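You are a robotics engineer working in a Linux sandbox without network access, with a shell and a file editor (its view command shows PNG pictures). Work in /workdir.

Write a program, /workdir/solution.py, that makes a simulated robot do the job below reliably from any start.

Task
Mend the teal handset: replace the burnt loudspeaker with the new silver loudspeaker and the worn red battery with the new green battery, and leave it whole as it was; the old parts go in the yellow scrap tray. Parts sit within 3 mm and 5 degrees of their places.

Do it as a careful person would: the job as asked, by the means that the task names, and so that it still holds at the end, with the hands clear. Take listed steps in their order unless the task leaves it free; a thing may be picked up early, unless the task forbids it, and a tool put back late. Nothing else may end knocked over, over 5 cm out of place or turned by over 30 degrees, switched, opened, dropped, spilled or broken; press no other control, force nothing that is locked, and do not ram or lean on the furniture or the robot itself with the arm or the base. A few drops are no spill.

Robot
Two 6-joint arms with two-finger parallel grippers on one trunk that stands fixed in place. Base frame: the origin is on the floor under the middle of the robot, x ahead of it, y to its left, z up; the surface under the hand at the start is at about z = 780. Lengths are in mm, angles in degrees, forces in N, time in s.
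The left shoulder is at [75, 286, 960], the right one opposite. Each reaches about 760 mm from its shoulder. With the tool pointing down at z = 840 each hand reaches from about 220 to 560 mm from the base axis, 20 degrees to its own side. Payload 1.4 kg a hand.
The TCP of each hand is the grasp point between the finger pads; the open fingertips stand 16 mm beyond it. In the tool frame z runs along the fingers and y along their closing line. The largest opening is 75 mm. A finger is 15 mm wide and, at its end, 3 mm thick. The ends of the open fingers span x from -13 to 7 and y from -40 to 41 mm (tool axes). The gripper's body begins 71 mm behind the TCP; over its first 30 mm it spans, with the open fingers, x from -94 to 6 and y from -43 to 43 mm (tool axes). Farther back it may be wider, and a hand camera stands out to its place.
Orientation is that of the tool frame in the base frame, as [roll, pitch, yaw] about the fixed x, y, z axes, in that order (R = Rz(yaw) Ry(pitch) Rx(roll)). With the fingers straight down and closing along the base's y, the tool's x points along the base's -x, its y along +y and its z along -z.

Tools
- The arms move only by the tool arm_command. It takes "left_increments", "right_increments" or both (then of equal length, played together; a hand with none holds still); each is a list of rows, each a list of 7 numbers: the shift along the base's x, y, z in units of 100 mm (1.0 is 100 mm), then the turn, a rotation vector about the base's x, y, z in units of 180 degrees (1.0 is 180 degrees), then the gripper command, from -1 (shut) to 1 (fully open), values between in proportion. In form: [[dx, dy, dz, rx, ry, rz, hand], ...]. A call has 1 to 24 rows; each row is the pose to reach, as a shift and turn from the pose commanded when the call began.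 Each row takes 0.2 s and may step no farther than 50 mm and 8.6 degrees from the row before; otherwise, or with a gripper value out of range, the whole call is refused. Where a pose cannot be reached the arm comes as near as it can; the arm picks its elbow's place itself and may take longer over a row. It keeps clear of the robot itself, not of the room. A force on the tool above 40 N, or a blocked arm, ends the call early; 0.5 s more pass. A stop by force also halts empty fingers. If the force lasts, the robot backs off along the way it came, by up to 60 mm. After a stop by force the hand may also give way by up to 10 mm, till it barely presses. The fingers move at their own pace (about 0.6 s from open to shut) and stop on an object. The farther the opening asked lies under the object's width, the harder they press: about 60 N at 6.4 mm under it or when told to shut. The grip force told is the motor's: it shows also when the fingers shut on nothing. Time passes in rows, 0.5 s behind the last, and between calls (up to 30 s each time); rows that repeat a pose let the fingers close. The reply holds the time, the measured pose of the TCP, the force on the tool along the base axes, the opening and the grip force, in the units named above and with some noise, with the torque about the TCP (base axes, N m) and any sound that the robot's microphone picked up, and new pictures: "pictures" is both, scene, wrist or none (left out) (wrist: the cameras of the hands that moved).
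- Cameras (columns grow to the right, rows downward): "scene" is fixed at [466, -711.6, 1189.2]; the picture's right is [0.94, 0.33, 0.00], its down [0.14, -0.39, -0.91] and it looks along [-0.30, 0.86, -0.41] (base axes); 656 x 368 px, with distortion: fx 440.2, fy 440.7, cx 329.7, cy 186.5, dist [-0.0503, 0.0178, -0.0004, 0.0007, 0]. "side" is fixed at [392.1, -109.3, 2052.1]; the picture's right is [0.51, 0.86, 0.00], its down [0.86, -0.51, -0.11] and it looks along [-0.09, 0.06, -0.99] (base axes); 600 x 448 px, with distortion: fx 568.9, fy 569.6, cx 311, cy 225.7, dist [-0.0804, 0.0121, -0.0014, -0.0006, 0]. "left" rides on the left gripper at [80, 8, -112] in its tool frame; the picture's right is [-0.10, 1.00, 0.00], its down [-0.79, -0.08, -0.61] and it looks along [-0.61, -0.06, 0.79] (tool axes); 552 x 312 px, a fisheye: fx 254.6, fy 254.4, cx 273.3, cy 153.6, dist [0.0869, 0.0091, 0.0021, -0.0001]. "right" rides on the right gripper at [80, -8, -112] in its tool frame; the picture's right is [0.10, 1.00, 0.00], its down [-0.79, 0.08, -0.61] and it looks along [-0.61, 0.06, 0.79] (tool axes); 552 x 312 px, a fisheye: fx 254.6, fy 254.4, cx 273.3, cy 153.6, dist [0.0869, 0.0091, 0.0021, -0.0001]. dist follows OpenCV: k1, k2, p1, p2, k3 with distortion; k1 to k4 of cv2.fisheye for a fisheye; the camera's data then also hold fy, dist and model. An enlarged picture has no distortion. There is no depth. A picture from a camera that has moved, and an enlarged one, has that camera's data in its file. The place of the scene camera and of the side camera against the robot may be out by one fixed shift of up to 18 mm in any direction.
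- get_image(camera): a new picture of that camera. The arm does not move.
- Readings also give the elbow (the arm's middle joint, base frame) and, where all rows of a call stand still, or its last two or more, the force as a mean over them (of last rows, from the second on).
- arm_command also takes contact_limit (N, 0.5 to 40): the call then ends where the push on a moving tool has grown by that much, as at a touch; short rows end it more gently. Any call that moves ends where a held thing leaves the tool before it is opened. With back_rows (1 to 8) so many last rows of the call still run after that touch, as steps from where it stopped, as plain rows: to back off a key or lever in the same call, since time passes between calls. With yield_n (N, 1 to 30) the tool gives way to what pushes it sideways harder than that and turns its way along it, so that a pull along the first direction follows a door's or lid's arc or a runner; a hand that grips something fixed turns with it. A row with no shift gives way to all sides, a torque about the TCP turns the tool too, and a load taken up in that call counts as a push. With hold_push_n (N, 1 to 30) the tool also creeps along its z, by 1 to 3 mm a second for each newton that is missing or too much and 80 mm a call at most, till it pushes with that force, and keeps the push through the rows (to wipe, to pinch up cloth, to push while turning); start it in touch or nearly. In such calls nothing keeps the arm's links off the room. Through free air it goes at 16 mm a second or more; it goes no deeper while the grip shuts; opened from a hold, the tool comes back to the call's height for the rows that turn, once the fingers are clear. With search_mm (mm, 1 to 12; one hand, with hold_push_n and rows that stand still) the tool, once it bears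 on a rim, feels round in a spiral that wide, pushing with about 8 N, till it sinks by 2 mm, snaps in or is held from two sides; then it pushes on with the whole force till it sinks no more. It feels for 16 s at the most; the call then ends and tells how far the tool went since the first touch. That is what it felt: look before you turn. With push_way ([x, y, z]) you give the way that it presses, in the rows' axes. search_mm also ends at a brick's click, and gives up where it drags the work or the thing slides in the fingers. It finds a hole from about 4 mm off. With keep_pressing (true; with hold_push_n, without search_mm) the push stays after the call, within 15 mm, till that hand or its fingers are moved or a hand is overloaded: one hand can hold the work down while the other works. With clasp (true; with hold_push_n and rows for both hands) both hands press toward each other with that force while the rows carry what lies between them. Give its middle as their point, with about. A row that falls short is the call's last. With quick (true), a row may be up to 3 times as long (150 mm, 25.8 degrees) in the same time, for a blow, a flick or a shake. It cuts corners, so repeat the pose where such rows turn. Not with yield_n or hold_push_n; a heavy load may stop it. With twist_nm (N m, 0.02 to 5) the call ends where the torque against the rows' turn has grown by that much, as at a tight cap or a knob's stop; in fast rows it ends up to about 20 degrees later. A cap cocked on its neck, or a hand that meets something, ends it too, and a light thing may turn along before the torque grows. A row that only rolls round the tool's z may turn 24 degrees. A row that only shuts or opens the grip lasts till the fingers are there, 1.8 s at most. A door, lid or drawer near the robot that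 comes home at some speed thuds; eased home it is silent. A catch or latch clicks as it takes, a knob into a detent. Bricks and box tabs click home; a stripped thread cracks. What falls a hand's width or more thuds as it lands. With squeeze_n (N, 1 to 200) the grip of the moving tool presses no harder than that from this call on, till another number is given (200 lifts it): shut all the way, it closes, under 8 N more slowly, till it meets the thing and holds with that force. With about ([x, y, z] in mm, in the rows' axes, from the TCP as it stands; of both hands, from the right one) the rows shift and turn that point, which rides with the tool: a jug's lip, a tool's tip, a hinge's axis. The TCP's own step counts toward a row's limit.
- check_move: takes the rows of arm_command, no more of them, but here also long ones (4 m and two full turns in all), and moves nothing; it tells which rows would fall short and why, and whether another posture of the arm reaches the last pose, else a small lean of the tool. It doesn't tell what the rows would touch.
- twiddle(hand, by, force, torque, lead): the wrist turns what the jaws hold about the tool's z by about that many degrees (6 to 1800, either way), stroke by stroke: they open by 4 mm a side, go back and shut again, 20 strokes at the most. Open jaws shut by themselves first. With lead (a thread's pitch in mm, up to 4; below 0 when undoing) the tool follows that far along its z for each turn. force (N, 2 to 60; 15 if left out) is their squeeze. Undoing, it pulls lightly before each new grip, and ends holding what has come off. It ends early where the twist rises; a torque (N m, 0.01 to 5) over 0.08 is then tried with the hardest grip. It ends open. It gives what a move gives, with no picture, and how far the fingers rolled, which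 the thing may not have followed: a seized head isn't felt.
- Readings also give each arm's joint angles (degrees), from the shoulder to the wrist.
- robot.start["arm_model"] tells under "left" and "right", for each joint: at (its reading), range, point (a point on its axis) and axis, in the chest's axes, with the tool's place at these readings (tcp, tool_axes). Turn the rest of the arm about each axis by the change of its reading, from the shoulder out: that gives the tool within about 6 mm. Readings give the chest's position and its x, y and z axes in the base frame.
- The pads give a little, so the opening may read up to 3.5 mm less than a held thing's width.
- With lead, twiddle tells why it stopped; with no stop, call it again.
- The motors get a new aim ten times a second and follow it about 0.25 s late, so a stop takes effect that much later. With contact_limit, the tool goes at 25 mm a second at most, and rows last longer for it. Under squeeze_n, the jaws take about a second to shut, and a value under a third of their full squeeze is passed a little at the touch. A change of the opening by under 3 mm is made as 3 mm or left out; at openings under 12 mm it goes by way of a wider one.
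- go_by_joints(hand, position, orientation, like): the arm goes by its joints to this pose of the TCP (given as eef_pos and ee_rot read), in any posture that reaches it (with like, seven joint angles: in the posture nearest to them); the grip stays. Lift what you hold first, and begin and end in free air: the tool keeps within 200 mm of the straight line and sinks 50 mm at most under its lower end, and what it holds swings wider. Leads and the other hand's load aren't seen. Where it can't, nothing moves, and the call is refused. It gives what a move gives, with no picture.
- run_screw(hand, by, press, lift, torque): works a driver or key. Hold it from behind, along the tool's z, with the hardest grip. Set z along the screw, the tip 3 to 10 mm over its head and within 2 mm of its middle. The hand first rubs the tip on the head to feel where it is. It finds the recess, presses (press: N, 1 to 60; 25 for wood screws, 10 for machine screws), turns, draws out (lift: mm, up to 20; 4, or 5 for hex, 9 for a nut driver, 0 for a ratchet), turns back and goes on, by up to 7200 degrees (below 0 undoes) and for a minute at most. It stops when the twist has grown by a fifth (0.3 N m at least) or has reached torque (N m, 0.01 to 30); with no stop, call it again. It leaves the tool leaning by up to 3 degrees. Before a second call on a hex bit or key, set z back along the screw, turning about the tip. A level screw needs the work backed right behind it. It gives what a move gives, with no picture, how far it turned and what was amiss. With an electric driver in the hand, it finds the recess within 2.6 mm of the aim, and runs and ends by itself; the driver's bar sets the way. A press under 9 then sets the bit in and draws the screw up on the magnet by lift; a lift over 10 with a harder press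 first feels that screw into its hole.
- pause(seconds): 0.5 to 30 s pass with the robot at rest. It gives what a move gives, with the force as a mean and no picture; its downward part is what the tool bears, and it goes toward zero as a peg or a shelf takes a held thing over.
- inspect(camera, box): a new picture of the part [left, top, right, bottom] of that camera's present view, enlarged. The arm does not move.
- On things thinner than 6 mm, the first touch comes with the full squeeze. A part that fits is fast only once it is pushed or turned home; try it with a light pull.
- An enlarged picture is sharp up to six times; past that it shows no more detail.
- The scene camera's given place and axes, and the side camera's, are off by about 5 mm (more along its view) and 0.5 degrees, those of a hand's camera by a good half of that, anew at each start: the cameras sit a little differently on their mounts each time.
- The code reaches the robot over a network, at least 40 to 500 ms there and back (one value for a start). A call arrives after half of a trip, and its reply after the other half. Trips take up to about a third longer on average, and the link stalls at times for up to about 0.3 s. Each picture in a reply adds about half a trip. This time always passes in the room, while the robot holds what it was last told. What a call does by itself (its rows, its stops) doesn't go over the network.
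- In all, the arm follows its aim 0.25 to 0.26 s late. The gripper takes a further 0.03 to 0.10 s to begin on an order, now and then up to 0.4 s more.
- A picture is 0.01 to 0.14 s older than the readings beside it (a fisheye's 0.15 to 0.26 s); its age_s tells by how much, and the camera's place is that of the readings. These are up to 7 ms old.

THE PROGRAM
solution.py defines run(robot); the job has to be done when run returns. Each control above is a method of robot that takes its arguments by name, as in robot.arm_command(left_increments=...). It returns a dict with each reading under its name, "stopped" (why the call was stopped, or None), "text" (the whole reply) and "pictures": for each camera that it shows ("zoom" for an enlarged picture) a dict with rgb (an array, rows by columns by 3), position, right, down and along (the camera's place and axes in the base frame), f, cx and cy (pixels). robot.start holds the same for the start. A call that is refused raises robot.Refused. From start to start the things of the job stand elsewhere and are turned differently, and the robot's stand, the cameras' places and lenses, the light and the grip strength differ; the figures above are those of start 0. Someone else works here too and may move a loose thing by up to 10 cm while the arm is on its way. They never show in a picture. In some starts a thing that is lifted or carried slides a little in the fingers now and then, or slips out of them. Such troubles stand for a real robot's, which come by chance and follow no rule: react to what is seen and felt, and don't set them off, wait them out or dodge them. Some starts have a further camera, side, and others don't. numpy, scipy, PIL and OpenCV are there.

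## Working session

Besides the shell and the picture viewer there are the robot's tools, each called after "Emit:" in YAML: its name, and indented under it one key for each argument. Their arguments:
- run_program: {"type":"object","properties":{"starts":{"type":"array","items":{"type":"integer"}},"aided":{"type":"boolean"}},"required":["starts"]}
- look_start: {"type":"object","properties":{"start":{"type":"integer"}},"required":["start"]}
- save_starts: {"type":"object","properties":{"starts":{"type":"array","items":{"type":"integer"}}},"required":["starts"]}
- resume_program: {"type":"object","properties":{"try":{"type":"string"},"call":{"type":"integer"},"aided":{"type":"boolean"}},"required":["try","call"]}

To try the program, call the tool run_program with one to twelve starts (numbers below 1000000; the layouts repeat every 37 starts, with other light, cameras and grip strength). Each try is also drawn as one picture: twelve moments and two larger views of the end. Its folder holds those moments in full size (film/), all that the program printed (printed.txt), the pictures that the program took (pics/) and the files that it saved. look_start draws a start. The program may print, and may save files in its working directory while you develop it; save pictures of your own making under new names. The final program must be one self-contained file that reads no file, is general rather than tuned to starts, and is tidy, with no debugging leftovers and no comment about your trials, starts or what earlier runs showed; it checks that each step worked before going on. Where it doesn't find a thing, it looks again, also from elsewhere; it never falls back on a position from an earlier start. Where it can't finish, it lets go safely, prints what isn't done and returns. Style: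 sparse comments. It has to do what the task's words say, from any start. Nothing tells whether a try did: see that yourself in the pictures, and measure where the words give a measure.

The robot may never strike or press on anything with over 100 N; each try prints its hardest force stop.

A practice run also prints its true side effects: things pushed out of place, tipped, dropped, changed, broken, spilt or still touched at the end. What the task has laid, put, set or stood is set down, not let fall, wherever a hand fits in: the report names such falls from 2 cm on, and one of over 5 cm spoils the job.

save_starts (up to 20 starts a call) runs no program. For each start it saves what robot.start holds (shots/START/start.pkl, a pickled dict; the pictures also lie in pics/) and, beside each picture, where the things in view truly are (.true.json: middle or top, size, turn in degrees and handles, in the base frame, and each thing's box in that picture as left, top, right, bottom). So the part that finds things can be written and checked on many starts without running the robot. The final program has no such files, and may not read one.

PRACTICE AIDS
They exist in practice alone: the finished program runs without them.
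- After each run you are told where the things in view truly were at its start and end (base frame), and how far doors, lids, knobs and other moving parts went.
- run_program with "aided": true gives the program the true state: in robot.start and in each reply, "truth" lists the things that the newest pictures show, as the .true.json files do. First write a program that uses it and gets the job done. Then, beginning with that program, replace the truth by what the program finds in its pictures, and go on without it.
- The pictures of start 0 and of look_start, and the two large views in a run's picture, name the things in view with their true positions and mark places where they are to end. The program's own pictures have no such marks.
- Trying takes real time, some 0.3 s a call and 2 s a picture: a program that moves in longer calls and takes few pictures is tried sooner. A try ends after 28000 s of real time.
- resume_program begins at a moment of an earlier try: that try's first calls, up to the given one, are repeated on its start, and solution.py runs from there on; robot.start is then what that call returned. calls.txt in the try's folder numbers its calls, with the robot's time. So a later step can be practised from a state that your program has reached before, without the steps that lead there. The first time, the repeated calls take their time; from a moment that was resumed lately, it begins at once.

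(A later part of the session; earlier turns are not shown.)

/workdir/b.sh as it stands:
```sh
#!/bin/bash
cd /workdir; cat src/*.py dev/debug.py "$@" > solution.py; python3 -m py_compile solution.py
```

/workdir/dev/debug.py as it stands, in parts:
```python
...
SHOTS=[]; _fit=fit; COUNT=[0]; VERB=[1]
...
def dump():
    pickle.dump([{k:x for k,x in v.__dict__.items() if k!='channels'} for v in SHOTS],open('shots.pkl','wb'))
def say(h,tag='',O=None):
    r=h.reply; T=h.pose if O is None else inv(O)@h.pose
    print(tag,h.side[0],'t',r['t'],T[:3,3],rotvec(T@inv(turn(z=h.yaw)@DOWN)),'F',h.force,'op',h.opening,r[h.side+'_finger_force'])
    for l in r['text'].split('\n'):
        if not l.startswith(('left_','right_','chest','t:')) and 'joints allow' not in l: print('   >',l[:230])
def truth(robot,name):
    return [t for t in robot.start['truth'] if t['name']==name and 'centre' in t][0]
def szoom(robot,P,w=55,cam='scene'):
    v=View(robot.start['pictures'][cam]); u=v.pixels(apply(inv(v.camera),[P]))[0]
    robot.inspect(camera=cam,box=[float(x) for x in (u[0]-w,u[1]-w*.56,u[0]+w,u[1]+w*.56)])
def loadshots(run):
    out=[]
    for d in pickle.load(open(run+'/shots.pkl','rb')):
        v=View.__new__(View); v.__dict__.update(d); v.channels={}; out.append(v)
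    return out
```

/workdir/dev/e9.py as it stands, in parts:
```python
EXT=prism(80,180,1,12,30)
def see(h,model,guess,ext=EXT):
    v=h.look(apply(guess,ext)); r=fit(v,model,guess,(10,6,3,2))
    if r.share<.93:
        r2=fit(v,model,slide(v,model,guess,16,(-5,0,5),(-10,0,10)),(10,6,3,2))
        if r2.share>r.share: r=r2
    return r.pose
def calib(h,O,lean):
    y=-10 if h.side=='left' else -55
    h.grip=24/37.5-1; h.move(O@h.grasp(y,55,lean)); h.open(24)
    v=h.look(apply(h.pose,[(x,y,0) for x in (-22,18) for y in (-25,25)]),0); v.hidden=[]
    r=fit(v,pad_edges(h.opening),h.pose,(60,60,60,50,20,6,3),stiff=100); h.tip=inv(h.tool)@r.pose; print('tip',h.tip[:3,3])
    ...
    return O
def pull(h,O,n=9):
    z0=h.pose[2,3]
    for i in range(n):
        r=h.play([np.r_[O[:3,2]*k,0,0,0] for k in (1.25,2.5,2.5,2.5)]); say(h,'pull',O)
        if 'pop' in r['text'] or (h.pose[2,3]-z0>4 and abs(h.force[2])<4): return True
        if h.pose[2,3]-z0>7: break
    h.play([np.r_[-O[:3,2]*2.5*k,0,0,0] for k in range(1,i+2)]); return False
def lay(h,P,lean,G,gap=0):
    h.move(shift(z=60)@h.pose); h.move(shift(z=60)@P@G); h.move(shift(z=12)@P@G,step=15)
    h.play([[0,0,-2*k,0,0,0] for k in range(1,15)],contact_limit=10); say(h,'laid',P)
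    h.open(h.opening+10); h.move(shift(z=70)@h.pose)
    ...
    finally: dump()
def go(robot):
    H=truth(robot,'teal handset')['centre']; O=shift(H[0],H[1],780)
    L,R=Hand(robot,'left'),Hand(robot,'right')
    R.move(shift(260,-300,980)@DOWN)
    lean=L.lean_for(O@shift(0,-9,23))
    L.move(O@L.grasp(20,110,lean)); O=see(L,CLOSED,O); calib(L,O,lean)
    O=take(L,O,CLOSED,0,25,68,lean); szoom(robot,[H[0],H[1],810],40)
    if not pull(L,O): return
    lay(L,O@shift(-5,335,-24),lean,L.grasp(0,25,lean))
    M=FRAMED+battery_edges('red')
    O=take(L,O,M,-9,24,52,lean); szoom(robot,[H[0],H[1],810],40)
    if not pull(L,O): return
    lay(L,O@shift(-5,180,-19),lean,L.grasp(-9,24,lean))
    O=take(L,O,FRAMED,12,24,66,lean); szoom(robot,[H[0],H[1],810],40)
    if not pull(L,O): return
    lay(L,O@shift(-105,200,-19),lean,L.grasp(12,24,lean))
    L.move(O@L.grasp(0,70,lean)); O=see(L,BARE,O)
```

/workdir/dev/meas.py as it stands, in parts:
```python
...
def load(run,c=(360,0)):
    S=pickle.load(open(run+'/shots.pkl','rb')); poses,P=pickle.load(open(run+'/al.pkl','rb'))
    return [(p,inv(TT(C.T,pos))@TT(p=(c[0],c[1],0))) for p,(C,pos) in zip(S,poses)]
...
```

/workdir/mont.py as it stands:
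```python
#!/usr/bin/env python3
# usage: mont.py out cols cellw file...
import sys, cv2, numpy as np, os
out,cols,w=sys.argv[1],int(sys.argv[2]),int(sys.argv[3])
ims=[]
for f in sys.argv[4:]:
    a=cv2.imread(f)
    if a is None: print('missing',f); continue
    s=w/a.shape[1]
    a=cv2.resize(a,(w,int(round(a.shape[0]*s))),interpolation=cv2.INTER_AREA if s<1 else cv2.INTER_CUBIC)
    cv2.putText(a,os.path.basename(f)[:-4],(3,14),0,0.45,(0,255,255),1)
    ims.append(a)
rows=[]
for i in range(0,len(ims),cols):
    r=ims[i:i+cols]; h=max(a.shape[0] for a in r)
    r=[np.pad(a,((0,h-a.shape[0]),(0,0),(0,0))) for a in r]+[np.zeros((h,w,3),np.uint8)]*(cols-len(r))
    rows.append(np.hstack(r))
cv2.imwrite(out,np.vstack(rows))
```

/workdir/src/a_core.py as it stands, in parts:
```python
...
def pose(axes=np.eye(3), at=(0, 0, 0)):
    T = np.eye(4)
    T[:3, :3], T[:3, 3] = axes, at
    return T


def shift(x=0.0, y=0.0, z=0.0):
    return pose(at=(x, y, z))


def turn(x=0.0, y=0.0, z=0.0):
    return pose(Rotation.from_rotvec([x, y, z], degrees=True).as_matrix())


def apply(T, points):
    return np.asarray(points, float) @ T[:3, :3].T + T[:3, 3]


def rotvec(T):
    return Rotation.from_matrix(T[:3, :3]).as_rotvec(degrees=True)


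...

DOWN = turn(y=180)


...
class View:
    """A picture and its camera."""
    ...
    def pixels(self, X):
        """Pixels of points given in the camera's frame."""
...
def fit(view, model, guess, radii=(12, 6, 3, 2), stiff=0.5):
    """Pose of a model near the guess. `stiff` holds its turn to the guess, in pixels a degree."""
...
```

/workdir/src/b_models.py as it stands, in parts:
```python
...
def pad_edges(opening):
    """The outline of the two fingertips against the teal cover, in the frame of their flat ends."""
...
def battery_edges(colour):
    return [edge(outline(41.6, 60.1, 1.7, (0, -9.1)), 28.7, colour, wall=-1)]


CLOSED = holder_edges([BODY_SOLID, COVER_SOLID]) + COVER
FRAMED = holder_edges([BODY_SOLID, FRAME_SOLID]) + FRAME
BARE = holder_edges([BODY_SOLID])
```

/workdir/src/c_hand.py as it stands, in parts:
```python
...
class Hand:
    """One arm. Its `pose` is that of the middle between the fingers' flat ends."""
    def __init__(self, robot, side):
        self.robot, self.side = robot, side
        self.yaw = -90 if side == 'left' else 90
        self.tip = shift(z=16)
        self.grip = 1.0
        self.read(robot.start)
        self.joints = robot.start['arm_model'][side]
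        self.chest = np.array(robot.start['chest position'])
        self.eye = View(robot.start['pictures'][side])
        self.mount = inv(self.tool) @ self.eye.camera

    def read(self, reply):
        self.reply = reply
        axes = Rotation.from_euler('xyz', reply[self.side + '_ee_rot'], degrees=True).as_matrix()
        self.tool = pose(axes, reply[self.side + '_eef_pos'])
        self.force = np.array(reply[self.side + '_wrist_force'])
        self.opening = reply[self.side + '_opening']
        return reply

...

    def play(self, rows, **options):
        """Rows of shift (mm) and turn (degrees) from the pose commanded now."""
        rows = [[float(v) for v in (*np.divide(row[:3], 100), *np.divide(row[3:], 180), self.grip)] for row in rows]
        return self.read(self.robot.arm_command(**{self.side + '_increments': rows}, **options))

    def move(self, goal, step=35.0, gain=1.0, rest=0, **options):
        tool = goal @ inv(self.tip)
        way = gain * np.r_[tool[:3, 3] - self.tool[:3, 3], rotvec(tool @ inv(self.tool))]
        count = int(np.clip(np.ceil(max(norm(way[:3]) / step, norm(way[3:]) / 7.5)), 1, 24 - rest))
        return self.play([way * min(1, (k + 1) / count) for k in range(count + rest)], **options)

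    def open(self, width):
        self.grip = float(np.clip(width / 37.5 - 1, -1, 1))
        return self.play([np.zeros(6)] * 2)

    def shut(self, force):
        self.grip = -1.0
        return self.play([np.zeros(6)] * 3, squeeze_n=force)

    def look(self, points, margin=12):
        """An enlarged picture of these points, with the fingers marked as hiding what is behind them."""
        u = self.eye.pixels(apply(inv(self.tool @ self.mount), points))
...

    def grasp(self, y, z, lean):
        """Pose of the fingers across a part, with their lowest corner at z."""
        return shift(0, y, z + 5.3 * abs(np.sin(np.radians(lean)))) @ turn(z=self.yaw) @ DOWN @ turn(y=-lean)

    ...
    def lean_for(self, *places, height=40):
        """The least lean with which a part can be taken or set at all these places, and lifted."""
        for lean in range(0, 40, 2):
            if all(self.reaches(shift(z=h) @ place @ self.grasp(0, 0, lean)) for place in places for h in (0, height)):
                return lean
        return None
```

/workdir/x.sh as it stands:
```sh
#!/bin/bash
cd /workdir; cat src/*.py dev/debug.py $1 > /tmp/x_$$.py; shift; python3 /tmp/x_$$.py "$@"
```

View /workdir/pics/m1.png

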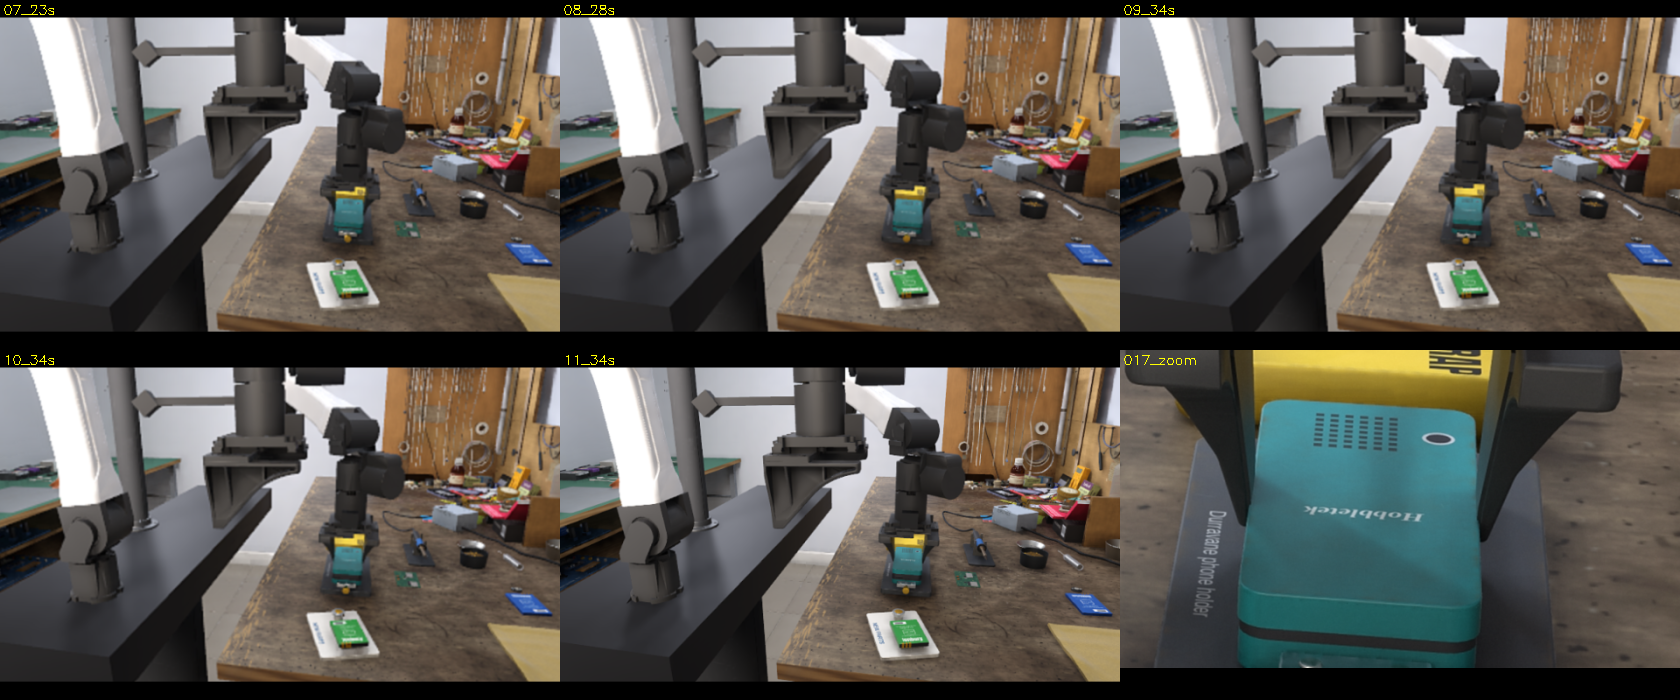

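```bash
cd /workdir && python3 - <<'EOF'
s=open('src/c_hand.py').read()
a=s.index("    def play(self"); b=s.index("    def open(self")
s=s[:a]+'''    def play(self, rows, **options):
        """Rows of shift (mm) and turn (degrees) from the pose commanded now."""
        sent = [[float(v) for v in (*np.divide(row[:3], 100), *np.divide(row[3:], 180), self.grip)] for row in rows]
        reply = self.read(self.robot.arm_command(**{self.side + '_increments': sent}, **options))
        if reply['stopped'] or 'hold_push_n' in options or 'out of reach' in reply['text']:
            self.aim, self.samples = self.tool, 0
        else:
            self.aim = moved(self.aim, rows[-1])
        return reply

    def move(self, goal, step=35.0, rest=0, **options):
        """Go through free air. The joints stick and slip, so the commanded pose is averaged over moves."""
        way = difference(self.aim, goal @ inv(self.tip))
        count = int(np.clip(np.ceil(max(norm(way[:3]) / step, norm(way[3:]) / 7.5)), 1, 24 - rest))
        reply = self.play([way * min(1, (k + 1) / count) for k in range(count + rest)], **options)
        lag = difference(self.aim, self.tool)
        self.samples = 1 if norm(lag[:3]) > 5 else min(self.samples + 1, 3)
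        self.aim = moved(self.aim, lag / self.samples)
        return reply

'''+s[b:]
s=s.replace("        self.read(robot.start)\n","        self.read(robot.start)\n        self.aim, self.samples = self.tool, 1\n")
s=s.replace("def grasp(self, y, z, lean):","def grasp(self, y, z, lean, yaw=0):").replace("turn(z=self.yaw) @ DOWN @ turn(y=-lean)","turn(z=self.yaw + yaw) @ DOWN @ turn(y=-lean)")
open('src/c_hand.py','w').write(s)
s=open('src/a_core.py').read()
s=s.replace('''DOWN = turn(y=180)
''','''def difference(start, end):
    """Shift and turn from one pose to another, along and about the base's axes."""
    return np.r_[end[:3, 3] - start[:3, 3], rotvec(end @ inv(start))]


def moved(start, way):
    return pose((turn(*way[3:]) @ start)[:3, :3], start[:3, 3] + way[:3])


DOWN = turn(y=180)
''')
open('src/a_core.py','w').write(s)
s=open('dev/debug.py').read()
s=s.replace("'op',h.opening,r[h.side+'_finger_force'])","'op',h.opening,r[h.side+'_finger_force'],'lag',difference(h.aim,h.tool)[:3])").replace("print('   >',l[:230])","print('   >',l.replace('the force on the tool changed by as much as was asked; the commanded pose now lies on the row\\'s line, as far along as the tool got','touch')[:330])")
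s+='''
import builtins
LOG=open('log.txt','w') if __name__!='__main__' else sys.stdout
def print(*a,**k): builtins.print(*a,file=LOG,flush=True)
'''
open('dev/debug.py','w').write(s)
s=open('dev/e9.py').read()
a=s.index('def calib'); b=s.index('def pull')
s=s[:a]+'''def calib(h,O,lean,yaw=0):
    G=h.grasp(0,0,lean,yaw); ray=G[:3,:3]@np.array([-.55,0,.83]); at=np.array([0,-33,33])-ray*24/-ray[2]
    h.grip=24/37.5-1; h.move(O@pose(G[:3,:3],at)); h.open(24)
    v=h.look(apply(h.pose,[(x,y,0) for x in (-22,18) for y in (-25,25)]),0); v.hidden=[]
    r=fit(v,pad_edges(h.opening),h.pose,(60,60,60,50,20,6,3),stiff=100); h.tip=inv(h.tool)@r.pose; print('tip',h.tip[:3,3])
def take(h,O,model,y,z,width,lean,force=60,ext=EXT):
    h.grip=width/37.5-1
    h.move(O@h.grasp(y,z+30,lean)); O=see(h,model,O,ext)
    h.move(O@h.grasp(y,z+11,lean),step=12); O=see(h,model,O,ext); say(h,'over',O)
    for i in range(3):
        h.move(O@h.grasp(y,z,lean),step=4,rest=2); O=see(h,model,O,ext); say(h,'down',O)
        if abs((inv(O@h.grasp(y,z,lean))@h.pose)[2,3])<.8: break
    h.shut(force); say(h,'shut',O)
    return O
HOLD=shift(-35,10,12)@turn(z=15)@turn(y=-42)@turn(z=90)@DOWN
def standby(R,O,model):
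    R.grip=-1; R.move(O@HOLD@shift(z=-60)); return see(R,model,O)
def hold(R,O):
    R.move(O@shift(z=14)@HOLD@shift(z=-10)); R.move(O@shift(1,0,4)@HOLD,step=6); say(R,'hold0',O)
    back=O[:3,:3]@[-.966,-.259,0]; up=O[:3,2]
    R.play([np.r_[-up*k*2.,0,0,0] for k in range(1,5)]); say(R,'hold1',O)
    for i in range(9):
        R.play([np.r_[(back*.6-up*.8)*k*2,0,0,0] for k in range(1,4)]); say(R,'hold',O)
        if R.force[2]>24: break
def unhold(R,O):
    R.move(O@shift(-3,0,8)@HOLD,step=5); R.move(O@HOLD@shift(z=-70)); say(R,'unheld',O)
'''+s[b:]
a=s.index('def go(robot)')
s=s[:a]+'''def go(robot):
    H=truth(robot,'teal handset')['centre']; O=shift(H[0],H[1],780)
    L,R=Hand(robot,'left'),Hand(robot,'right')
    L.move(shift(260,300,980)@DOWN)
    R.move(O@R.grasp(-20,110,0,-45)); Q=see(R,CLOSED,O); calib(R,Q,0,-45)
    R.move(shift(-40,-40,50)@R.pose); Q=standby(R,Q,CLOSED)
    lean=L.lean_for(O@shift(0,-9,23))
    L.move(O@L.grasp(20,110,lean)); O=see(L,CLOSED,O); calib(L,O,lean)
    O=take(L,O,CLOSED,0,26,66,lean); hold(R,Q); szoom(robot,[H[0],H[1],830],90)
    ok=pull(L,O,14); say(R,'after',Q); unhold(R,Q)
    if not ok: return
    lay(L,O@shift(-5,335,-24),lean,L.grasp(0,25,lean))
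    M=FRAMED+battery_edges('red')
    O=take(L,O,M,-9,24.5,52,lean)
    lay(L,O@shift(-5,180,-19),lean,L.grasp(-9,24,lean))
    Q=standby(R,Q,FRAMED)
    O=take(L,O,FRAMED,12,24.5,64,lean); hold(R,Q)
    ok=pull(L,O,14); say(R,'after',Q); unhold(R,Q)
    if not ok: return
    lay(L,O@shift(-105,200,-19),lean,L.grasp(12,24,lean))
    L.move(O@L.grasp(0,70,lean)); O=see(L,BARE,O)
'''
open('dev/e9.py','w').write(s)
EOF
./b.sh dev/e9.py
```

```text
(no output)
```

Emit:
run_program:
  starts: [0]
  aided: true

```text
start 0: the program ran to its end; ended at 120 s after 97 calls; force stops 0; side effects: none; picture: runs/021_start0/film.png
truly, at the start (base frame, mm): silver loudspeaker middle [360.0, -188.0, 797.0], turned -60.0 degrees; green battery middle [389.0, -238.0, 797.0], turned -60.0 degrees; teal handset middle [360.0, 0.0, 797.0], turned -90.0 degrees; inner frame middle [360.0, 0.0, 805.0], turned -90.0 degrees; teal cover middle [360.0, 0.0, 809.0], turned -90.0 degrees; yellow scrap tray top [355.0, 190.0, 784.0], turned -90.0 degrees; steel phone holder middle [360.0, 0.0, 789.0], turned -90.0 degrees; spares block middle [373.0, -222.0, 787.0], turned -60.0 degrees; yellow scrap tray middle [355.0, 190.0, 790.0], turned -90.0 degrees; speaker board middle [475.0, 0.0, 781.0], turned -90.0 degrees; soldering iron middle [515.0, 126.0, 811.0], turned 0.0 degrees; iron rest middle [515.0, 135.0, 800.0], turned -90.0 degrees; brass wool middle [625.0, 100.0, 794.0]; brass wool pot middle [625.0, 100.0, 795.0], turned -90.0 degrees; yellow cloth middle [661.0, -234.0, 783.0], its own corners [[580.0, -162.0, 787.0], [590.0, -309.0, 783.0], [737.0, -304.0, 784.0], [724.0, -161.0, 783.0]], 100% lying open; spare battery middle [672.0, -75.0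, 782.0], turned 94.0 degrees
truly, at the end (base frame, mm): silver loudspeaker middle [360.0, -188.0, 797.0], turned -60.0 degrees; green battery middle [389.0, -238.0, 797.0], turned -60.0 degrees; teal handset middle [360.0, 0.0, 797.0], turned -90.0 degrees; inner frame middle [254.0, 200.0, 786.0], turned -90.0 degrees; teal cover middle [353.0, 340.0, 784.0], turned -90.0 degrees; burnt loudspeaker middle [360.0, 42.0, 800.0], turned -90.0 degrees; worn red battery middle [355.0, 173.0, 787.0], turned -90.0 degrees; yellow scrap tray top [355.0, 190.0, 784.0], turned -90.0 degrees; steel phone holder middle [360.0, 0.0, 789.0], turned -90.0 degrees; speaker board middle [475.0, 0.0, 781.0], turned -90.0 degrees; yellow scrap tray middle [355.0, 190.0, 790.0], turned -90.0 degrees; soldering iron middle [515.0, 126.0, 811.0], turned 0.0 degrees; iron rest middle [515.0, 135.0, 800.0], turned -90.0 degrees; spares block middle [373.0, -222.0, 787.0], turned -60.0 degrees; brass wool middle [625.0, 100.0, 794.0]; brass wool pot middle [625.0, 100.0, 795.0], turned -90.0 degrees
truly, parts that move: station heat knob turns from -120 (shut) to 120 (open) degrees: -120 at the start, -120 to -120 on the way, -120 at the end
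```

```bash
cd /workdir && cut -c1-175 runs/021_start0/log.txt
```

```text
   fit 001 v0 ['CLOSED'] 1.00 299 moved [-1.59 -5.05  2.17] [-0.89  1.71 -0.17]
   fit 002 v1 [] 0.91 40 moved [ 0.24  1.83 -1.28] [ 0. -0. -0.]
tip [ 0.24  1.83 14.72]
   fit 003 v2 ['CLOSED'] 1.00 140 moved [ 4.34 -1.66 -3.78] [-0.3  -1.05 -0.05]
   fit 004 v3 ['CLOSED'] 0.68 224 moved [1.56 1.93 3.41] [1.78 1.64 0.55]
   fit 005 v3 ['CLOSED'] 1.00 311 moved [0.62 1.08 3.77] [1.85 1.65 0.54]
   fit 006 v4 [] 0.89 39 moved [ 7.23  1.9  -4.42] [-0. -0.  0.]
tip [ 7.23  1.9  11.58]
   fit 007 v5 ['CLOSED'] 1.00 253 moved [ 1.99 -1.26  1.92] [-0.13 -0.07  0.2 ]
   fit 008 v6 ['CLOSED'] 0.99 184 moved [ 0.2  -0.59 -0.49] [-0.03  0.07 -0.01]
over l t 19.3 [-0.62  0.87 38.72] [ 0.29  0.16 -0.  ] F [0.7 0.5 1.2] op 66.4 0.0 lag [-0.23  0.13  0.81]
   fit 009 v7 ['CLOSED'] 1.00 166 moved [ 0.19 -0.75 -0.05] [-0.05  0.03  0.  ]
down l t 21.1 [ 0.27  2.07 26.04] [0.04 0.04 0.09] F [-0.6 -0.3  0.3] op 66.4 0.1 lag [0.31 0.89 0.01]
shut l t 23.2 [ 0.14  2.27 25.93] [0.03 0.14 0.19] F [ 0.4 -2.8  1.8] op 53.9 60.0 lag [ 0.21  1.09 -0.09]
hold0 r t 25.7 [-34.22   9.28  17.5 ] [  5.18 -41.74  14.43] F [-1.6 -0.5  0.4] op 0.0 42.6 lag [-0.14 -0.41  1.02]
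hold1 r t 27.1 [-31.57  10.2   12.48] [  5.13 -42.65  14.25] F [-2.5 -0.2  5.2] op 0.0 42.6 lag [2.35 0.55 3.81]
hold r t 28.3 [-31.55  10.87  11.62] [  5.31 -44.13  13.88] F [-2.7 -1.3  7.7] op 0.0 42.7 lag [5.59 2.17 7.45]
hold r t 29.5 [-30.11  11.78  11.22] [  5.66 -45.79  13.33] F [ 0.5 -0.1  7.2] op 0.0 41.9 lag [10.23  3.99 11.49]
hold r t 30.8 [-30.26  12.7   10.43] [  5.63 -47.    13.14] F [ 0.3 -0.5  9.7] op 0.0 42.4 lag [13.36  5.91 15.23]
hold r t 32.0 [-31.02  13.29  10.25] [  5.93 -48.27  12.92] F [ 0.6 -0.9 11.8] op 0.0 42.2 lag [15.9   7.43 19.57]
hold r t 33.2 [-31.09  12.8    9.73] [  5.94 -49.37  12.6 ] F [ 0.5 -0.7 13.5] op 0.0 42.7 lag [19.13  7.95 23.61]
hold r t 34.4 [-32.    12.67   9.06] [  5.75 -50.79  12.26] F [ 2.7  0.  14. ] op 0.0 42.4 lag [21.47  8.87 27.45]
hold r t 35.7 [-31.89  12.68   8.66] [  5.74 -51.89  11.94] F [ 2.2 -0.1 16.8] op 0.0 42.3 lag [24.9   9.89 31.59]
hold r t 37.0 [-32.62  12.5    8.51] [  5.84 -52.78  11.67] F [ 4.2 -0.4 15.7] op 0.0 42.0 lag [27.54 10.71 36.03]
hold r t 38.0 [-32.62  12.5    8.51] [  5.84 -52.78  11.67] F [ 4.8  0.8 16.5] op 0.0 42.6 lag [0. 0. 0.]
   > right hand out of reach, approached as far as the arm can: row 2 (row 2: the arm would meet the robot's body; short by 4.0 mm and 0.0 degrees)
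pull l t 39.6 [ 0.13  2.36 26.31] [-0.07  0.14  0.18] F [ 1.1 -2.  -1.4] op 53.9 59.9 lag [ 0.14  1.26 -2.19]
pull l t 41.0 [-0.01  2.38 27.  ] [-0.07  0.24  0.18] F [-5.1  6.2 -8.6] op 53.9 60.0 lag [-0.04  1.33 -3.98]
pull l t 42.4 [-0.15  1.62 31.73] [-0.06  0.24  0.08] F [-0.8  1.5 -1.1] op 53.9 60.3 lag [-0.11  0.5  -1.78]
   > heard: pop
after r t 38.0 [-32.62  12.5    8.51] [  5.84 -52.78  11.67] F [ 4.8  0.8 16.5] op 0.0 42.6 lag [0. 0. 0.]
   > right hand out of reach, approached as far as the arm can: row 2 (row 2: the arm would meet the robot's body; short by 4.0 mm and 0.0 degrees)
unheld r t 44.6 [-90.09  -8.6   16.04] [  4.81 -31.73  16.64] F [ 0.6  1.7 -1.2] op 0.0 43.1 lag [0. 0. 0.]
   > right hand out of reach, approached as far as the arm can: row 2 (row 2: the arm would meet the robot's body; short by 4.0 mm and 0.0 degrees)
laid l t 53.4 [ 0.19  0.21 13.37] [-0.16  0.13 -0.12] F [ 1.2 -0.7  1.4] op 54.0 59.9 lag [0. 0. 0.]
   > stopped in row 14 (left hand): touch
   fit 010 v8 [] 0.93 380 moved [-0.62  2.34  1.14] [ 0.5   0.81 -0.04]
   fit 011 v8 [] 0.93 380 moved [ 0.18 -0.05  1.14] [ 0.5   0.81 -0.04]
   fit 012 v9 [] 0.92 354 moved [ 0.15 -0.91  0.45] [-0.05  0.2  -0.01]
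   fit 013 v9 [] 0.92 354 moved [ 0.15 -0.11  0.45] [-0.05  0.2  -0.01]
over l t 59.6 [-0.71 -8.1  34.97] [0.08 0.03 0.16] F [-0.9  1.3  1. ] op 52.0 0.2 lag [-0.24 -0.01 -0.02]
   fit 014 v10 [] 0.89 311 moved [ 0.16 -0.8  -0.11] [-0.61 -0.28  0.02]
   fit 015 v10 [] 0.89 311 moved [ 0.16 -0.   -0.11] [-0.61 -0.28  0.02]
down l t 61.7 [ 0.76 -9.13 24.92] [0.79 0.3  0.15] F [ 0.  -1.   1.1] op 52.0 0.0 lag [ 0.67 -0.67  0.21]
shut l t 63.5 [ 0.52 -9.64 24.52] [0.78 0.51 0.25] F [-1.1  1.6  0. ] op 41.0 60.0 lag [ 0.47 -1.17 -0.19]
laid l t 70.9 [ 0.79 -8.96 17.99] [0.29 0.   0.02] F [ 0.4 -0.3  0.5] op 41.0 60.3 lag [0. 0. 0.]
   > stopped in row 13 (left hand): touch
   fit 016 v11 ['FRAMED'] 0.99 290 moved [-1.2   0.36  1.61] [ 0.28 -0.39 -0.58]
   fit 017 v12 ['FRAMED'] 0.97 351 moved [-0.98  0.93 -1.16] [ 0.14 -0.13 -0.22]
   fit 018 v13 ['FRAMED'] 0.84 264 moved [ 0.35 -1.11 -2.72] [ 2.46 -0.19 -0.02]
   fit 019 v13 ['FRAMED'] 0.83 247 moved [-0.24 -0.62 -0.72] [ 0.08 -0.29  0.25]
over l t 77.5 [-1.49 12.01 39.42] [-2.69  0.3  -0.15] F [ 1.3 -0.5  1.4] op 64.0 0.1 lag [-0.73 -1.07  1.16]
   fit 020 v14 ['FRAMED'] 0.89 250 moved [-0.31 -0.9   3.17] [-1.98 -0.16  0.06]
   fit 021 v14 ['FRAMED'] 0.89 250 moved [0.49 0.7  3.17] [-1.97 -0.16  0.06]
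down l t 79.7 [ 1.55 11.71 22.2 ] [ 2.09  0.05 -0.3 ] F [-1.9  2.1  0. ] op 64.0 0.0 lag [ 0.81 -0.95  0.2 ]
   fit 022 v15 ['FRAMED'] 0.91 250 moved [1.76 0.71 0.23] [-0.56 -0.04  0.26]
   fit 023 v15 ['FRAMED'] 0.91 250 moved [ 0.15 -0.09  0.23] [-0.56 -0.04  0.26]
down l t 81.3 [-1.74 10.98 23.58] [ 0.83  0.01 -0.22] F [ 3.7 -4.4 -0.4] op 64.0 0.1 lag [-0.04 -0.26 -0.57]
   fit 024 v16 ['FRAMED'] 0.90 251 moved [-0.11  0.42 -0.65] [ 0.29  0.   -0.01]
   fit 025 v16 ['FRAMED'] 0.90 251 moved [-0.11  0.42 -0.65] [ 0.29  0.   -0.01]
down l t 82.8 [ 0.19 11.79 23.81] [-0.07  0.22  0.27] F [ 1.1 -1.7 -0.4] op 64.0 0.0 lag [ 0.08  0.15 -0.87]
shut l t 84.6 [-0.19 12.12 24.29] [-0.07  0.03  0.37] F [-2.1 -1.1  0. ] op 48.5 60.4 lag [-0.32  0.45 -0.37]
hold0 r t 87.1 [-34.01  10.01  16.18] [  5.71 -41.81  14.22] F [-1.1  0.9  1.2] op 0.0 42.6 lag [-0.01 -0.02  0.11]
hold1 r t 88.5 [-33.19  10.17  11.15] [  5.54 -42.24  14.19] F [-1.9 -1.3  4.7] op 0.0 42.6 lag [0.73 0.2  3.01]
hold r t 89.7 [-32.86  10.59  10.62] [  5.51 -43.35  14.  ] F [-1.9 -0.3  6.7] op 0.0 42.5 lag [4.34 1.56 7.08]
hold r t 91.0 [-33.07  11.68   9.97] [  5.81 -44.82  13.68] F [0.8 0.3 6.7] op 0.0 42.6 lag [ 7.36  3.53 10.95]
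hold r t 92.2 [-33.24  11.97   9.76] [  6.11 -45.99  13.46] F [-0.2  0.2  9.1] op 0.0 42.2 lag [10.47  4.69 15.32]
hold r t 93.4 [-33.32  12.23   9.01] [  5.86 -47.53  13.15] F [ 0.1 -1.  10.4] op 0.0 42.4 lag [13.58  5.95 19.09]
hold r t 94.6 [-33.61  12.17   8.6 ] [  6.05 -48.6   12.74] F [-0.2  0.6 12.7] op 0.0 42.6 lag [16.59  6.81 23.26]
hold r t 95.8 [-34.49  12.13   7.87] [  5.83 -50.24  12.53] F [ 0.9 -0.9 14.5] op 0.0 43.1 lag [18.91  7.77 27.02]
hold r t 97.1 [-34.95  11.9    7.48] [  5.7  -51.45  12.16] F [ 2.2 -0.4 16.7] op 0.0 42.5 lag [21.72  8.53 31.19]
hold r t 98.3 [-34.87  11.77   7.14] [  5.57 -52.36  11.9 ] F [ 0.8 -2.4 17.4] op 0.0 42.2 lag [25.13  9.39 35.46]
hold r t 99.3 [-34.87  11.77   7.14] [  5.57 -52.36  11.9 ] F [ 0.1 -0.9 18.7] op 0.0 42.0 lag [0. 0. 0.]
   > right hand out of reach, approached as far as the arm can: row 2 (row 2: the arm would meet the robot's body; short by 4.0 mm and 0.0 degrees)
pull l t 100.7 [-0.09 12.12 24.39] [-0.07  0.03  0.37] F [-3.6  3.3 -3.7] op 48.5 60.1 lag [-0.31  0.53 -2.77]
pull l t 102.2 [-0.13 12.23 24.89] [-0.07  0.13  0.37] F [-3.5  3.1 -7.4] op 48.5 60.0 lag [-0.39  0.71 -4.76]
pull l t 103.6 [-0.34 12.35 25.28] [-0.07  0.13  0.37] F [ -5.    3.9 -10.6] op 48.5 60.2 lag [-0.67  0.89 -6.86]
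pull l t 105.0 [ 1.14 11.02 33.74] [-0.47 -0.28  0.36] F [ 0.2  0.7 -1.1] op 48.6 60.5 lag [ 0.94 -0.53 -0.96]
   > heard: pop
after r t 99.3 [-34.87  11.77   7.14] [  5.57 -52.36  11.9 ] F [ 0.1 -0.9 18.7] op 0.0 42.0 lag [0. 0. 0.]
   > right hand out of reach, approached as far as the arm can: row 2 (row 2: the arm would meet the robot's body; short by 4.0 mm and 0.0 degrees)
unheld r t 107.4 [-106.14  -11.52   40.05] [  5.39 -32.78  15.63] F [ 1.3 -0.5 -1.2] op 0.0 42.5 lag [0. 0. 0.]
laid l t 115.4 [ 0.62 11.76 12.84] [-0.16  0.02  0.07] F [0.7 0.6 0.1] op 48.6 59.7 lag [0. 0. 0.]
   > stopped in row 14 (left hand): touch
   fit 026 v17 ['BARE'] 0.98 134 moved [-3.31 -0.1  -0.49] [-0.06 -0.15 -0.26]
```

```bash
cd /workdir && python3 mont.py pics/m1.png 2 828 $(ls runs/021_start0/pics/*.png | tail -1) runs/021_start0/f018.jpg runs/021_start0/f015.jpg runs/021_start0/f016.jpg
```

```text
(no output)
```

View /workdir/pics/m1.png

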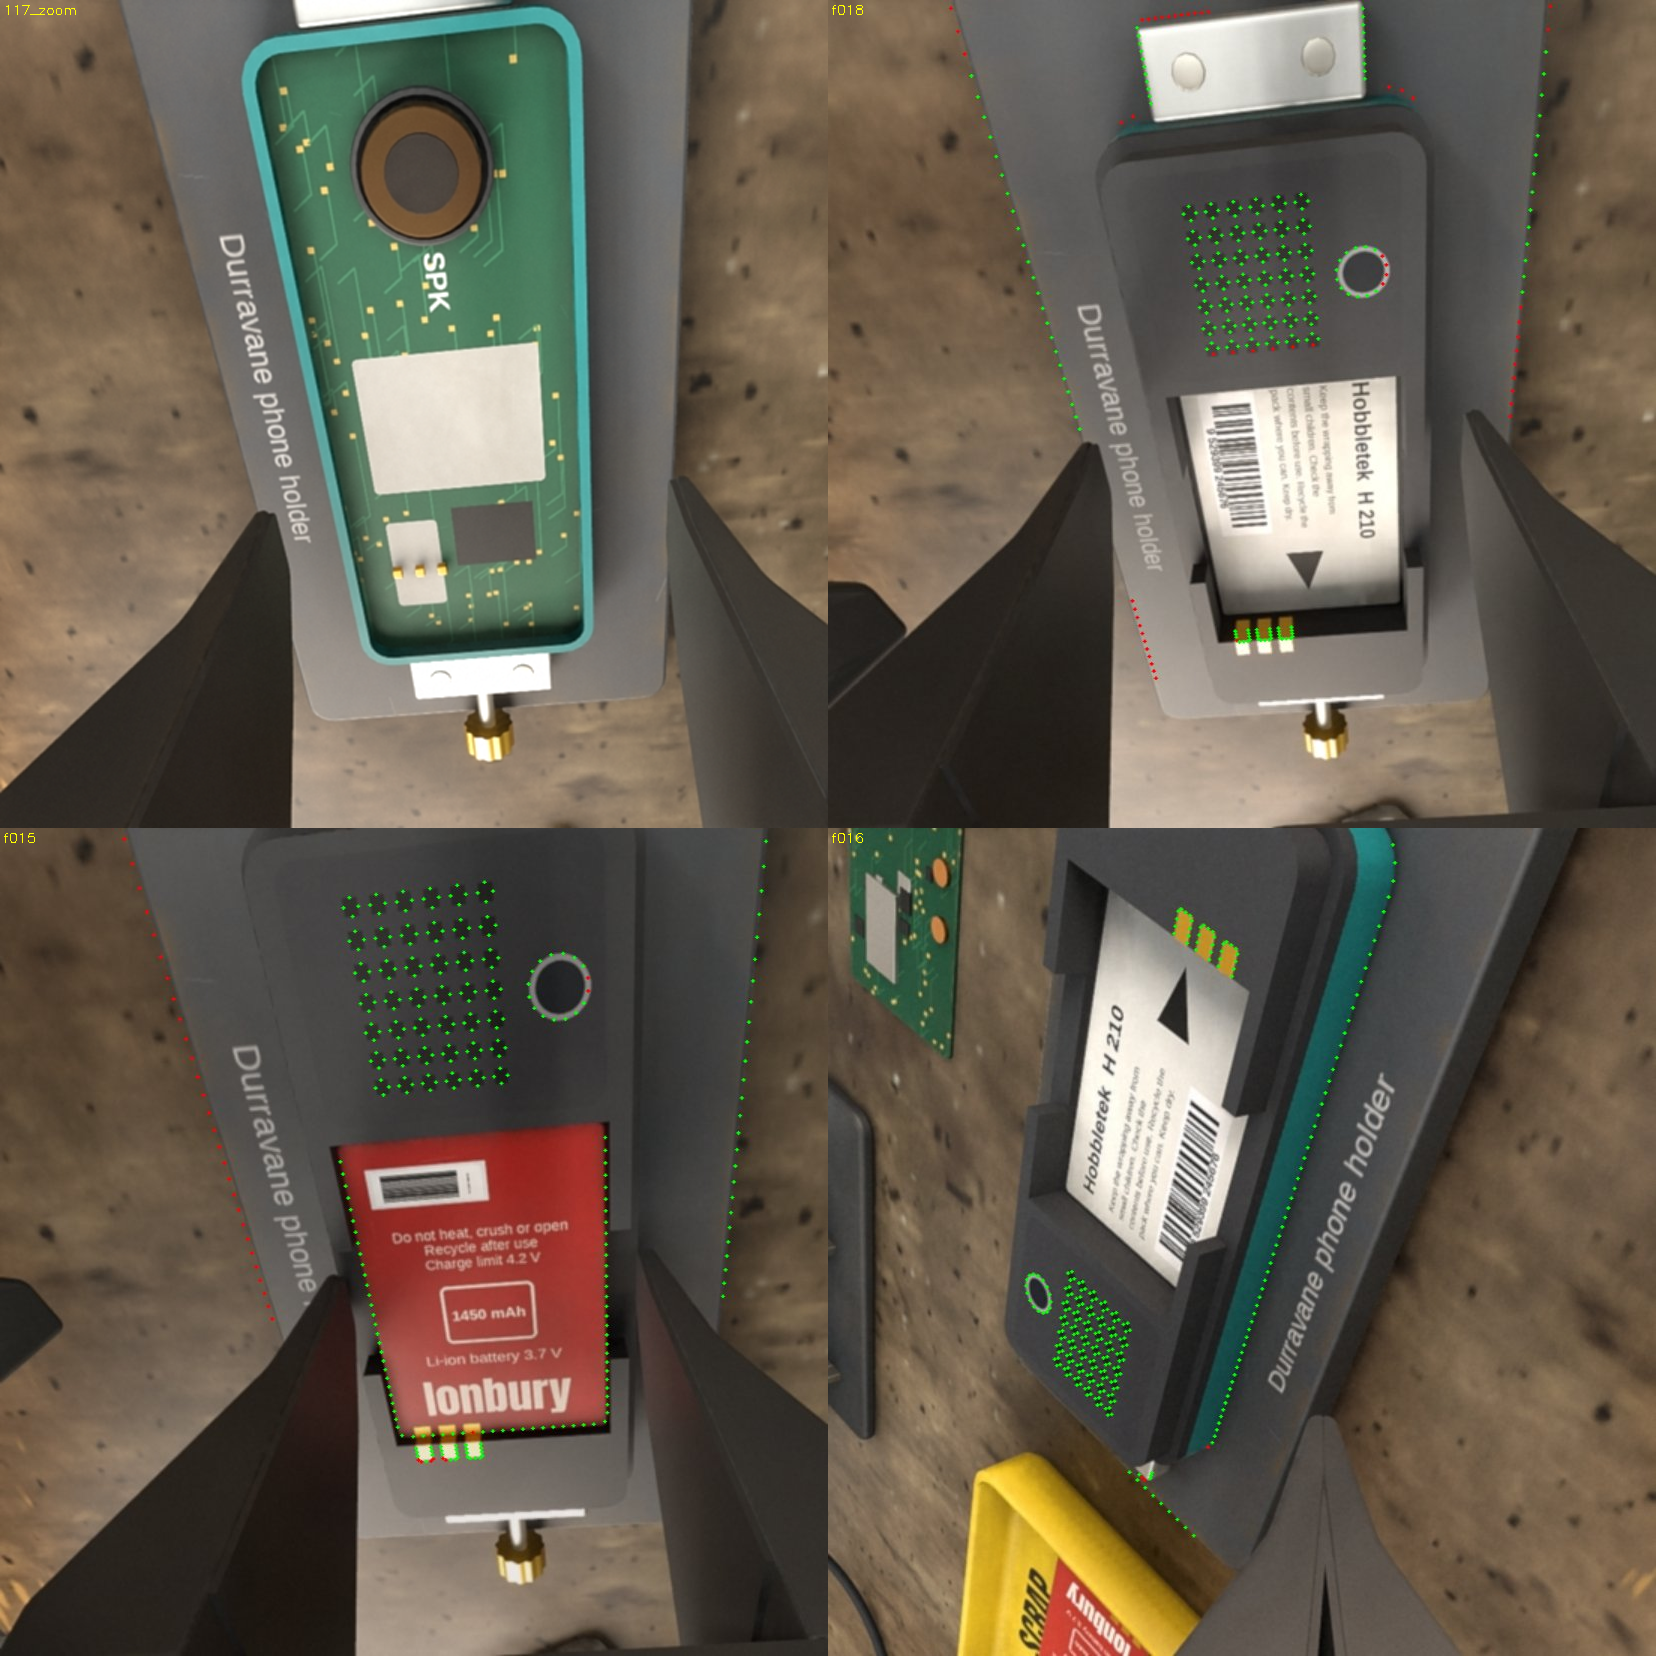

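```bash
cd /workdir && cat > dev/e10.py <<'EOF'
def run(robot):
    d=pickle.load(open('/workdir/shots/0/start.pkl','rb')); st=robot.start
    class Rb:
        start=d; arm_command=robot.arm_command; inspect=robot.inspect
    L,R=Hand(Rb,'left'),Hand(Rb,'right')
    for h in (L,R): h.read(st); h.aim=h.tool; h.grip=1
    R.move(shift(260,-300,930)@DOWN)
    def tour(h,tag,P,subs,views,half=110):
        for yaw,lean,dist in views:
            G=h.grasp(0,0,lean,yaw); ray=G[:3,:3]@np.array([-.42,0,.907]); cam=np.array(P)-ray*dist
            h.move(pose(G[:3,:3],cam-G[:3,:3]@[80,0,-128])); say(h,tag)
            def shot(q,half,kind):
                u=h.eye.pixels(apply(inv(h.tool@h.mount),[q]))[0]
                v=View(robot.inspect(camera=h.side,box=[float(x) for x in (max(0,u[0]-half),max(0,u[1]-half),min(552,u[0]+half),min(312,u[1]+half))])['pictures']['zoom'])
                v.tag,v.kind,v.pose,v.opening=tag,kind,h.pose,h.opening; SHOTS.append(v)
            shot(P,half,'w')
            for q in subs: shot(q,36,'n')
    VL=[(0,-12,185),(0,25,200),(45,0,190),(90,-10,190),(90,25,200),(135,10,200)]
    o=np.array([4,13,4.])
    tour(L,'body',o+[360,0,800],[o+[360,42,800]],VL)
    tour(L,'frame',o+[254,200,790],[o+[254,240,790],o+[254,170,790]],[(0,-12,185),(0,25,200),(45,0,190),(90,-15,190),(135,0,200),(175,0,190)])
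    tour(L,'cover',o+[353,340,790],[],[(0,-12,185),(0,25,200),(90,0,190),(170,0,200)])
    tour(L,'tray',o+[355,190,790],[],[(0,-12,230),(0,25,230),(90,0,230),(150,0,230)])
    L.move(shift(260,300,980)@DOWN)
    tour(R,'spares',[373,-225,797],[[360,-191,799],[389,-241,799]],[(30,-12,185),(30,30,200),(-30,0,190),(-60,-12,190),(-60,30,200),(-120,10,200)])
    dump()
EOF
./b.sh dev/e10.py; tail -2 runs/021_start0/calls.txt
```

```text
96 119.9 s arm_command
97 120.0 s inspect
```

Emit:
resume_program:
  try: "021_start0"
  call: 96

```text
start 0: the program ran to its end; ended at 200 s after 84 calls; force stops 0; side effects: none; picture: runs/022_start0/film.png
truly, at the start (base frame, mm): silver loudspeaker middle [360.0, -188.0, 797.0], turned -60.0 degrees; green battery middle [389.0, -238.0, 797.0], turned -60.0 degrees; teal handset middle [360.0, 0.0, 797.0], turned -90.0 degrees; inner frame middle [360.0, 0.0, 805.0], turned -90.0 degrees; teal cover middle [360.0, 0.0, 809.0], turned -90.0 degrees; yellow scrap tray top [355.0, 190.0, 784.0], turned -90.0 degrees; steel phone holder middle [360.0, 0.0, 789.0], turned -90.0 degrees; spares block middle [373.0, -222.0, 787.0], turned -60.0 degrees; yellow scrap tray middle [355.0, 190.0, 790.0], turned -90.0 degrees; speaker board middle [475.0, 0.0, 781.0], turned -90.0 degrees; soldering iron middle [515.0, 126.0, 811.0], turned 0.0 degrees; iron rest middle [515.0, 135.0, 800.0], turned -90.0 degrees; brass wool middle [625.0, 100.0, 794.0]; brass wool pot middle [625.0, 100.0, 795.0], turned -90.0 degrees; yellow cloth middle [661.0, -234.0, 783.0], its own corners [[580.0, -162.0, 787.0], [590.0, -309.0, 783.0], [737.0, -304.0, 784.0], [724.0, -161.0, 783.0]], 100% lying open; spare battery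 middle [672.0, -75.0, 782.0], turned 94.0 degrees
truly, at the end (base frame, mm): silver loudspeaker middle [360.0, -188.0, 797.0], turned -60.0 degrees; green battery middle [389.0, -238.0, 797.0], turned -60.0 degrees; teal handset middle [360.0, 0.0, 797.0], turned -90.0 degrees; inner frame middle [254.0, 200.0, 786.0], turned -90.0 degrees; teal cover middle [406.0, 392.0, 784.0], turned -92.0 degrees; burnt loudspeaker middle [360.0, 42.0, 800.0], turned -90.0 degrees; yellow scrap tray top [355.0, 190.0, 784.0], turned -90.0 degrees; spares block middle [373.0, -222.0, 787.0], turned -60.0 degrees; steel phone holder middle [360.0, 0.0, 789.0], turned -90.0 degrees; yellow scrap tray middle [355.0, 190.0, 790.0], turned -90.0 degrees; speaker board middle [475.0, 0.0, 781.0], turned -90.0 degrees; yellow cloth middle [661.0, -234.0, 783.0], its own corners [[580.0, -162.0, 787.0], [590.0, -309.0, 783.0], [737.0, -304.0, 784.0], [724.0, -161.0, 783.0]], 100% lying open; iron cord middle [502.0, 398.0, 786.0]; soldering iron middle [515.0, 126.0, 811.0], turned 0.0 degrees; spare battery middle [672.0, -75.0, 782.0], turned 94.0 degrees; iron rest middle [515.0, 135.0, 800.0], turned -90.0 degrees
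truly, parts that move: station heat knob turns from -120 (shut) to 120 (open) degrees: -120 at the start, -120 to -120 on the way, -120 at the end
```

```bash
cd /workdir && cut -c1-150 runs/022_start0/log.txt | grep -v '^   ' | cut -c1-60| tr '\n' ';'; cat > dev/t6.py <<'EOF'
S=loadshots('runs/022_start0')
pick=[v for v in S if v.tag=='body' and v.kind=='n'][0:6:2]+[v for v in S if v.tag=='body' and v.kind=='w'][3:4]+[v for v in S if v.tag=='frame' and v.kind=='w'][1:5:2]+[v for v in S if v.tag=='cover'][:2]+[v for v in S if v.tag=='spares'][0:3]+[v for v in S if v.tag=='spares'][13:14]
ims=[cv2.resize(v.rgb[...,::-1],(420,420),interpolation=cv2.INTER_AREA) for v in pick]
cv2.imwrite('pics/m1.png',np.vstack([np.hstack(ims[i:i+4]) for i in (0,4,8)]))
EOF
./x.sh dev/t6.py
```

```text
body l t 124.5 [362.75   1.95 843.96] [12.1   0.19 -0.08] F ;body l t 126.5 [364.33  37.86 850.64] [-24.5   -0.01   0.47];body l t 128.9 [363.32  11.58 848.7 ] [-0.09 -0.04 45.1 ] F ;body l t 131.2 [372.18  13.13 847.73] [ 7.78  7.61 89.65] F ;body l t 133.2 [337.64  10.92 850.39] [-19.8  -19.28  88.66];body l t 135.5 [355.26   4.57 856.44] [ -4.87 -11.78 134.68];frame l t 140.3 [257.   202.35 831.96] [12.1   0.33  0.33] F;frame l t 142.4 [259.42 240.51 841.96] [-24.7   -0.36   0.36;frame l t 145.0 [258.08 212.44 838.8 ] [-0.17  0.15 44.7 ] F;frame l t 147.5 [270.24 213.18 836.32] [11.72 11.34 89.14] F;frame l t 150.1 [254.76 209.1  846.6 ] [  0.17   0.07 135.1 ;frame l t 152.5 [257.6  212.67 839.1 ] [  0.01   0.15 174.6 ;cover l t 158.4 [356.11 341.08 831.56] [12.2   0.31  0.13] F;cover l t 160.2 [356.99 380.11 841.66] [-24.7    0.11   0.35;cover l t 163.6 [358.04 353.47 838.1 ] [-0.47 -0.31 89.7 ] F;cover l t 166.7 [356.01 348.49 846.9 ] [  0.46   0.11 170.  ;tray l t 172.1 [357.64 203.13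 875.65] [12.    0.15  0.51] F ;tray l t 173.9 [358.75 252.14 860.05] [-24.6   -0.14   0.22];tray l t 177.2 [343.73 203.1  875.4 ] [-0.08 -0.08 89.8 ] F ;tray l t 179.8 [350.43 189.24 873.7 ] [  0.39  -0.11 149.5 ];spares r t 186.2 [ 367.64 -214.59  836.55] [-11.75  -3.04  2;spares r t 188.6 [ 386.15 -245.59  840.07] [23.33  6.31 29.3;spares r t 191.5 [ 372.4  -223.93  841.8 ] [  0.68  -0.18 -2;spares r t 193.6 [ 380.35 -220.46  840.84] [-10.8    6.21 -5;spares r t 196.0 [ 346.85 -240.56  840.69] [ 26.84 -15.47 -5;spares r t 199.0 [ 361.99 -218.2   848.75] [   6.53  -10.31 ;
```

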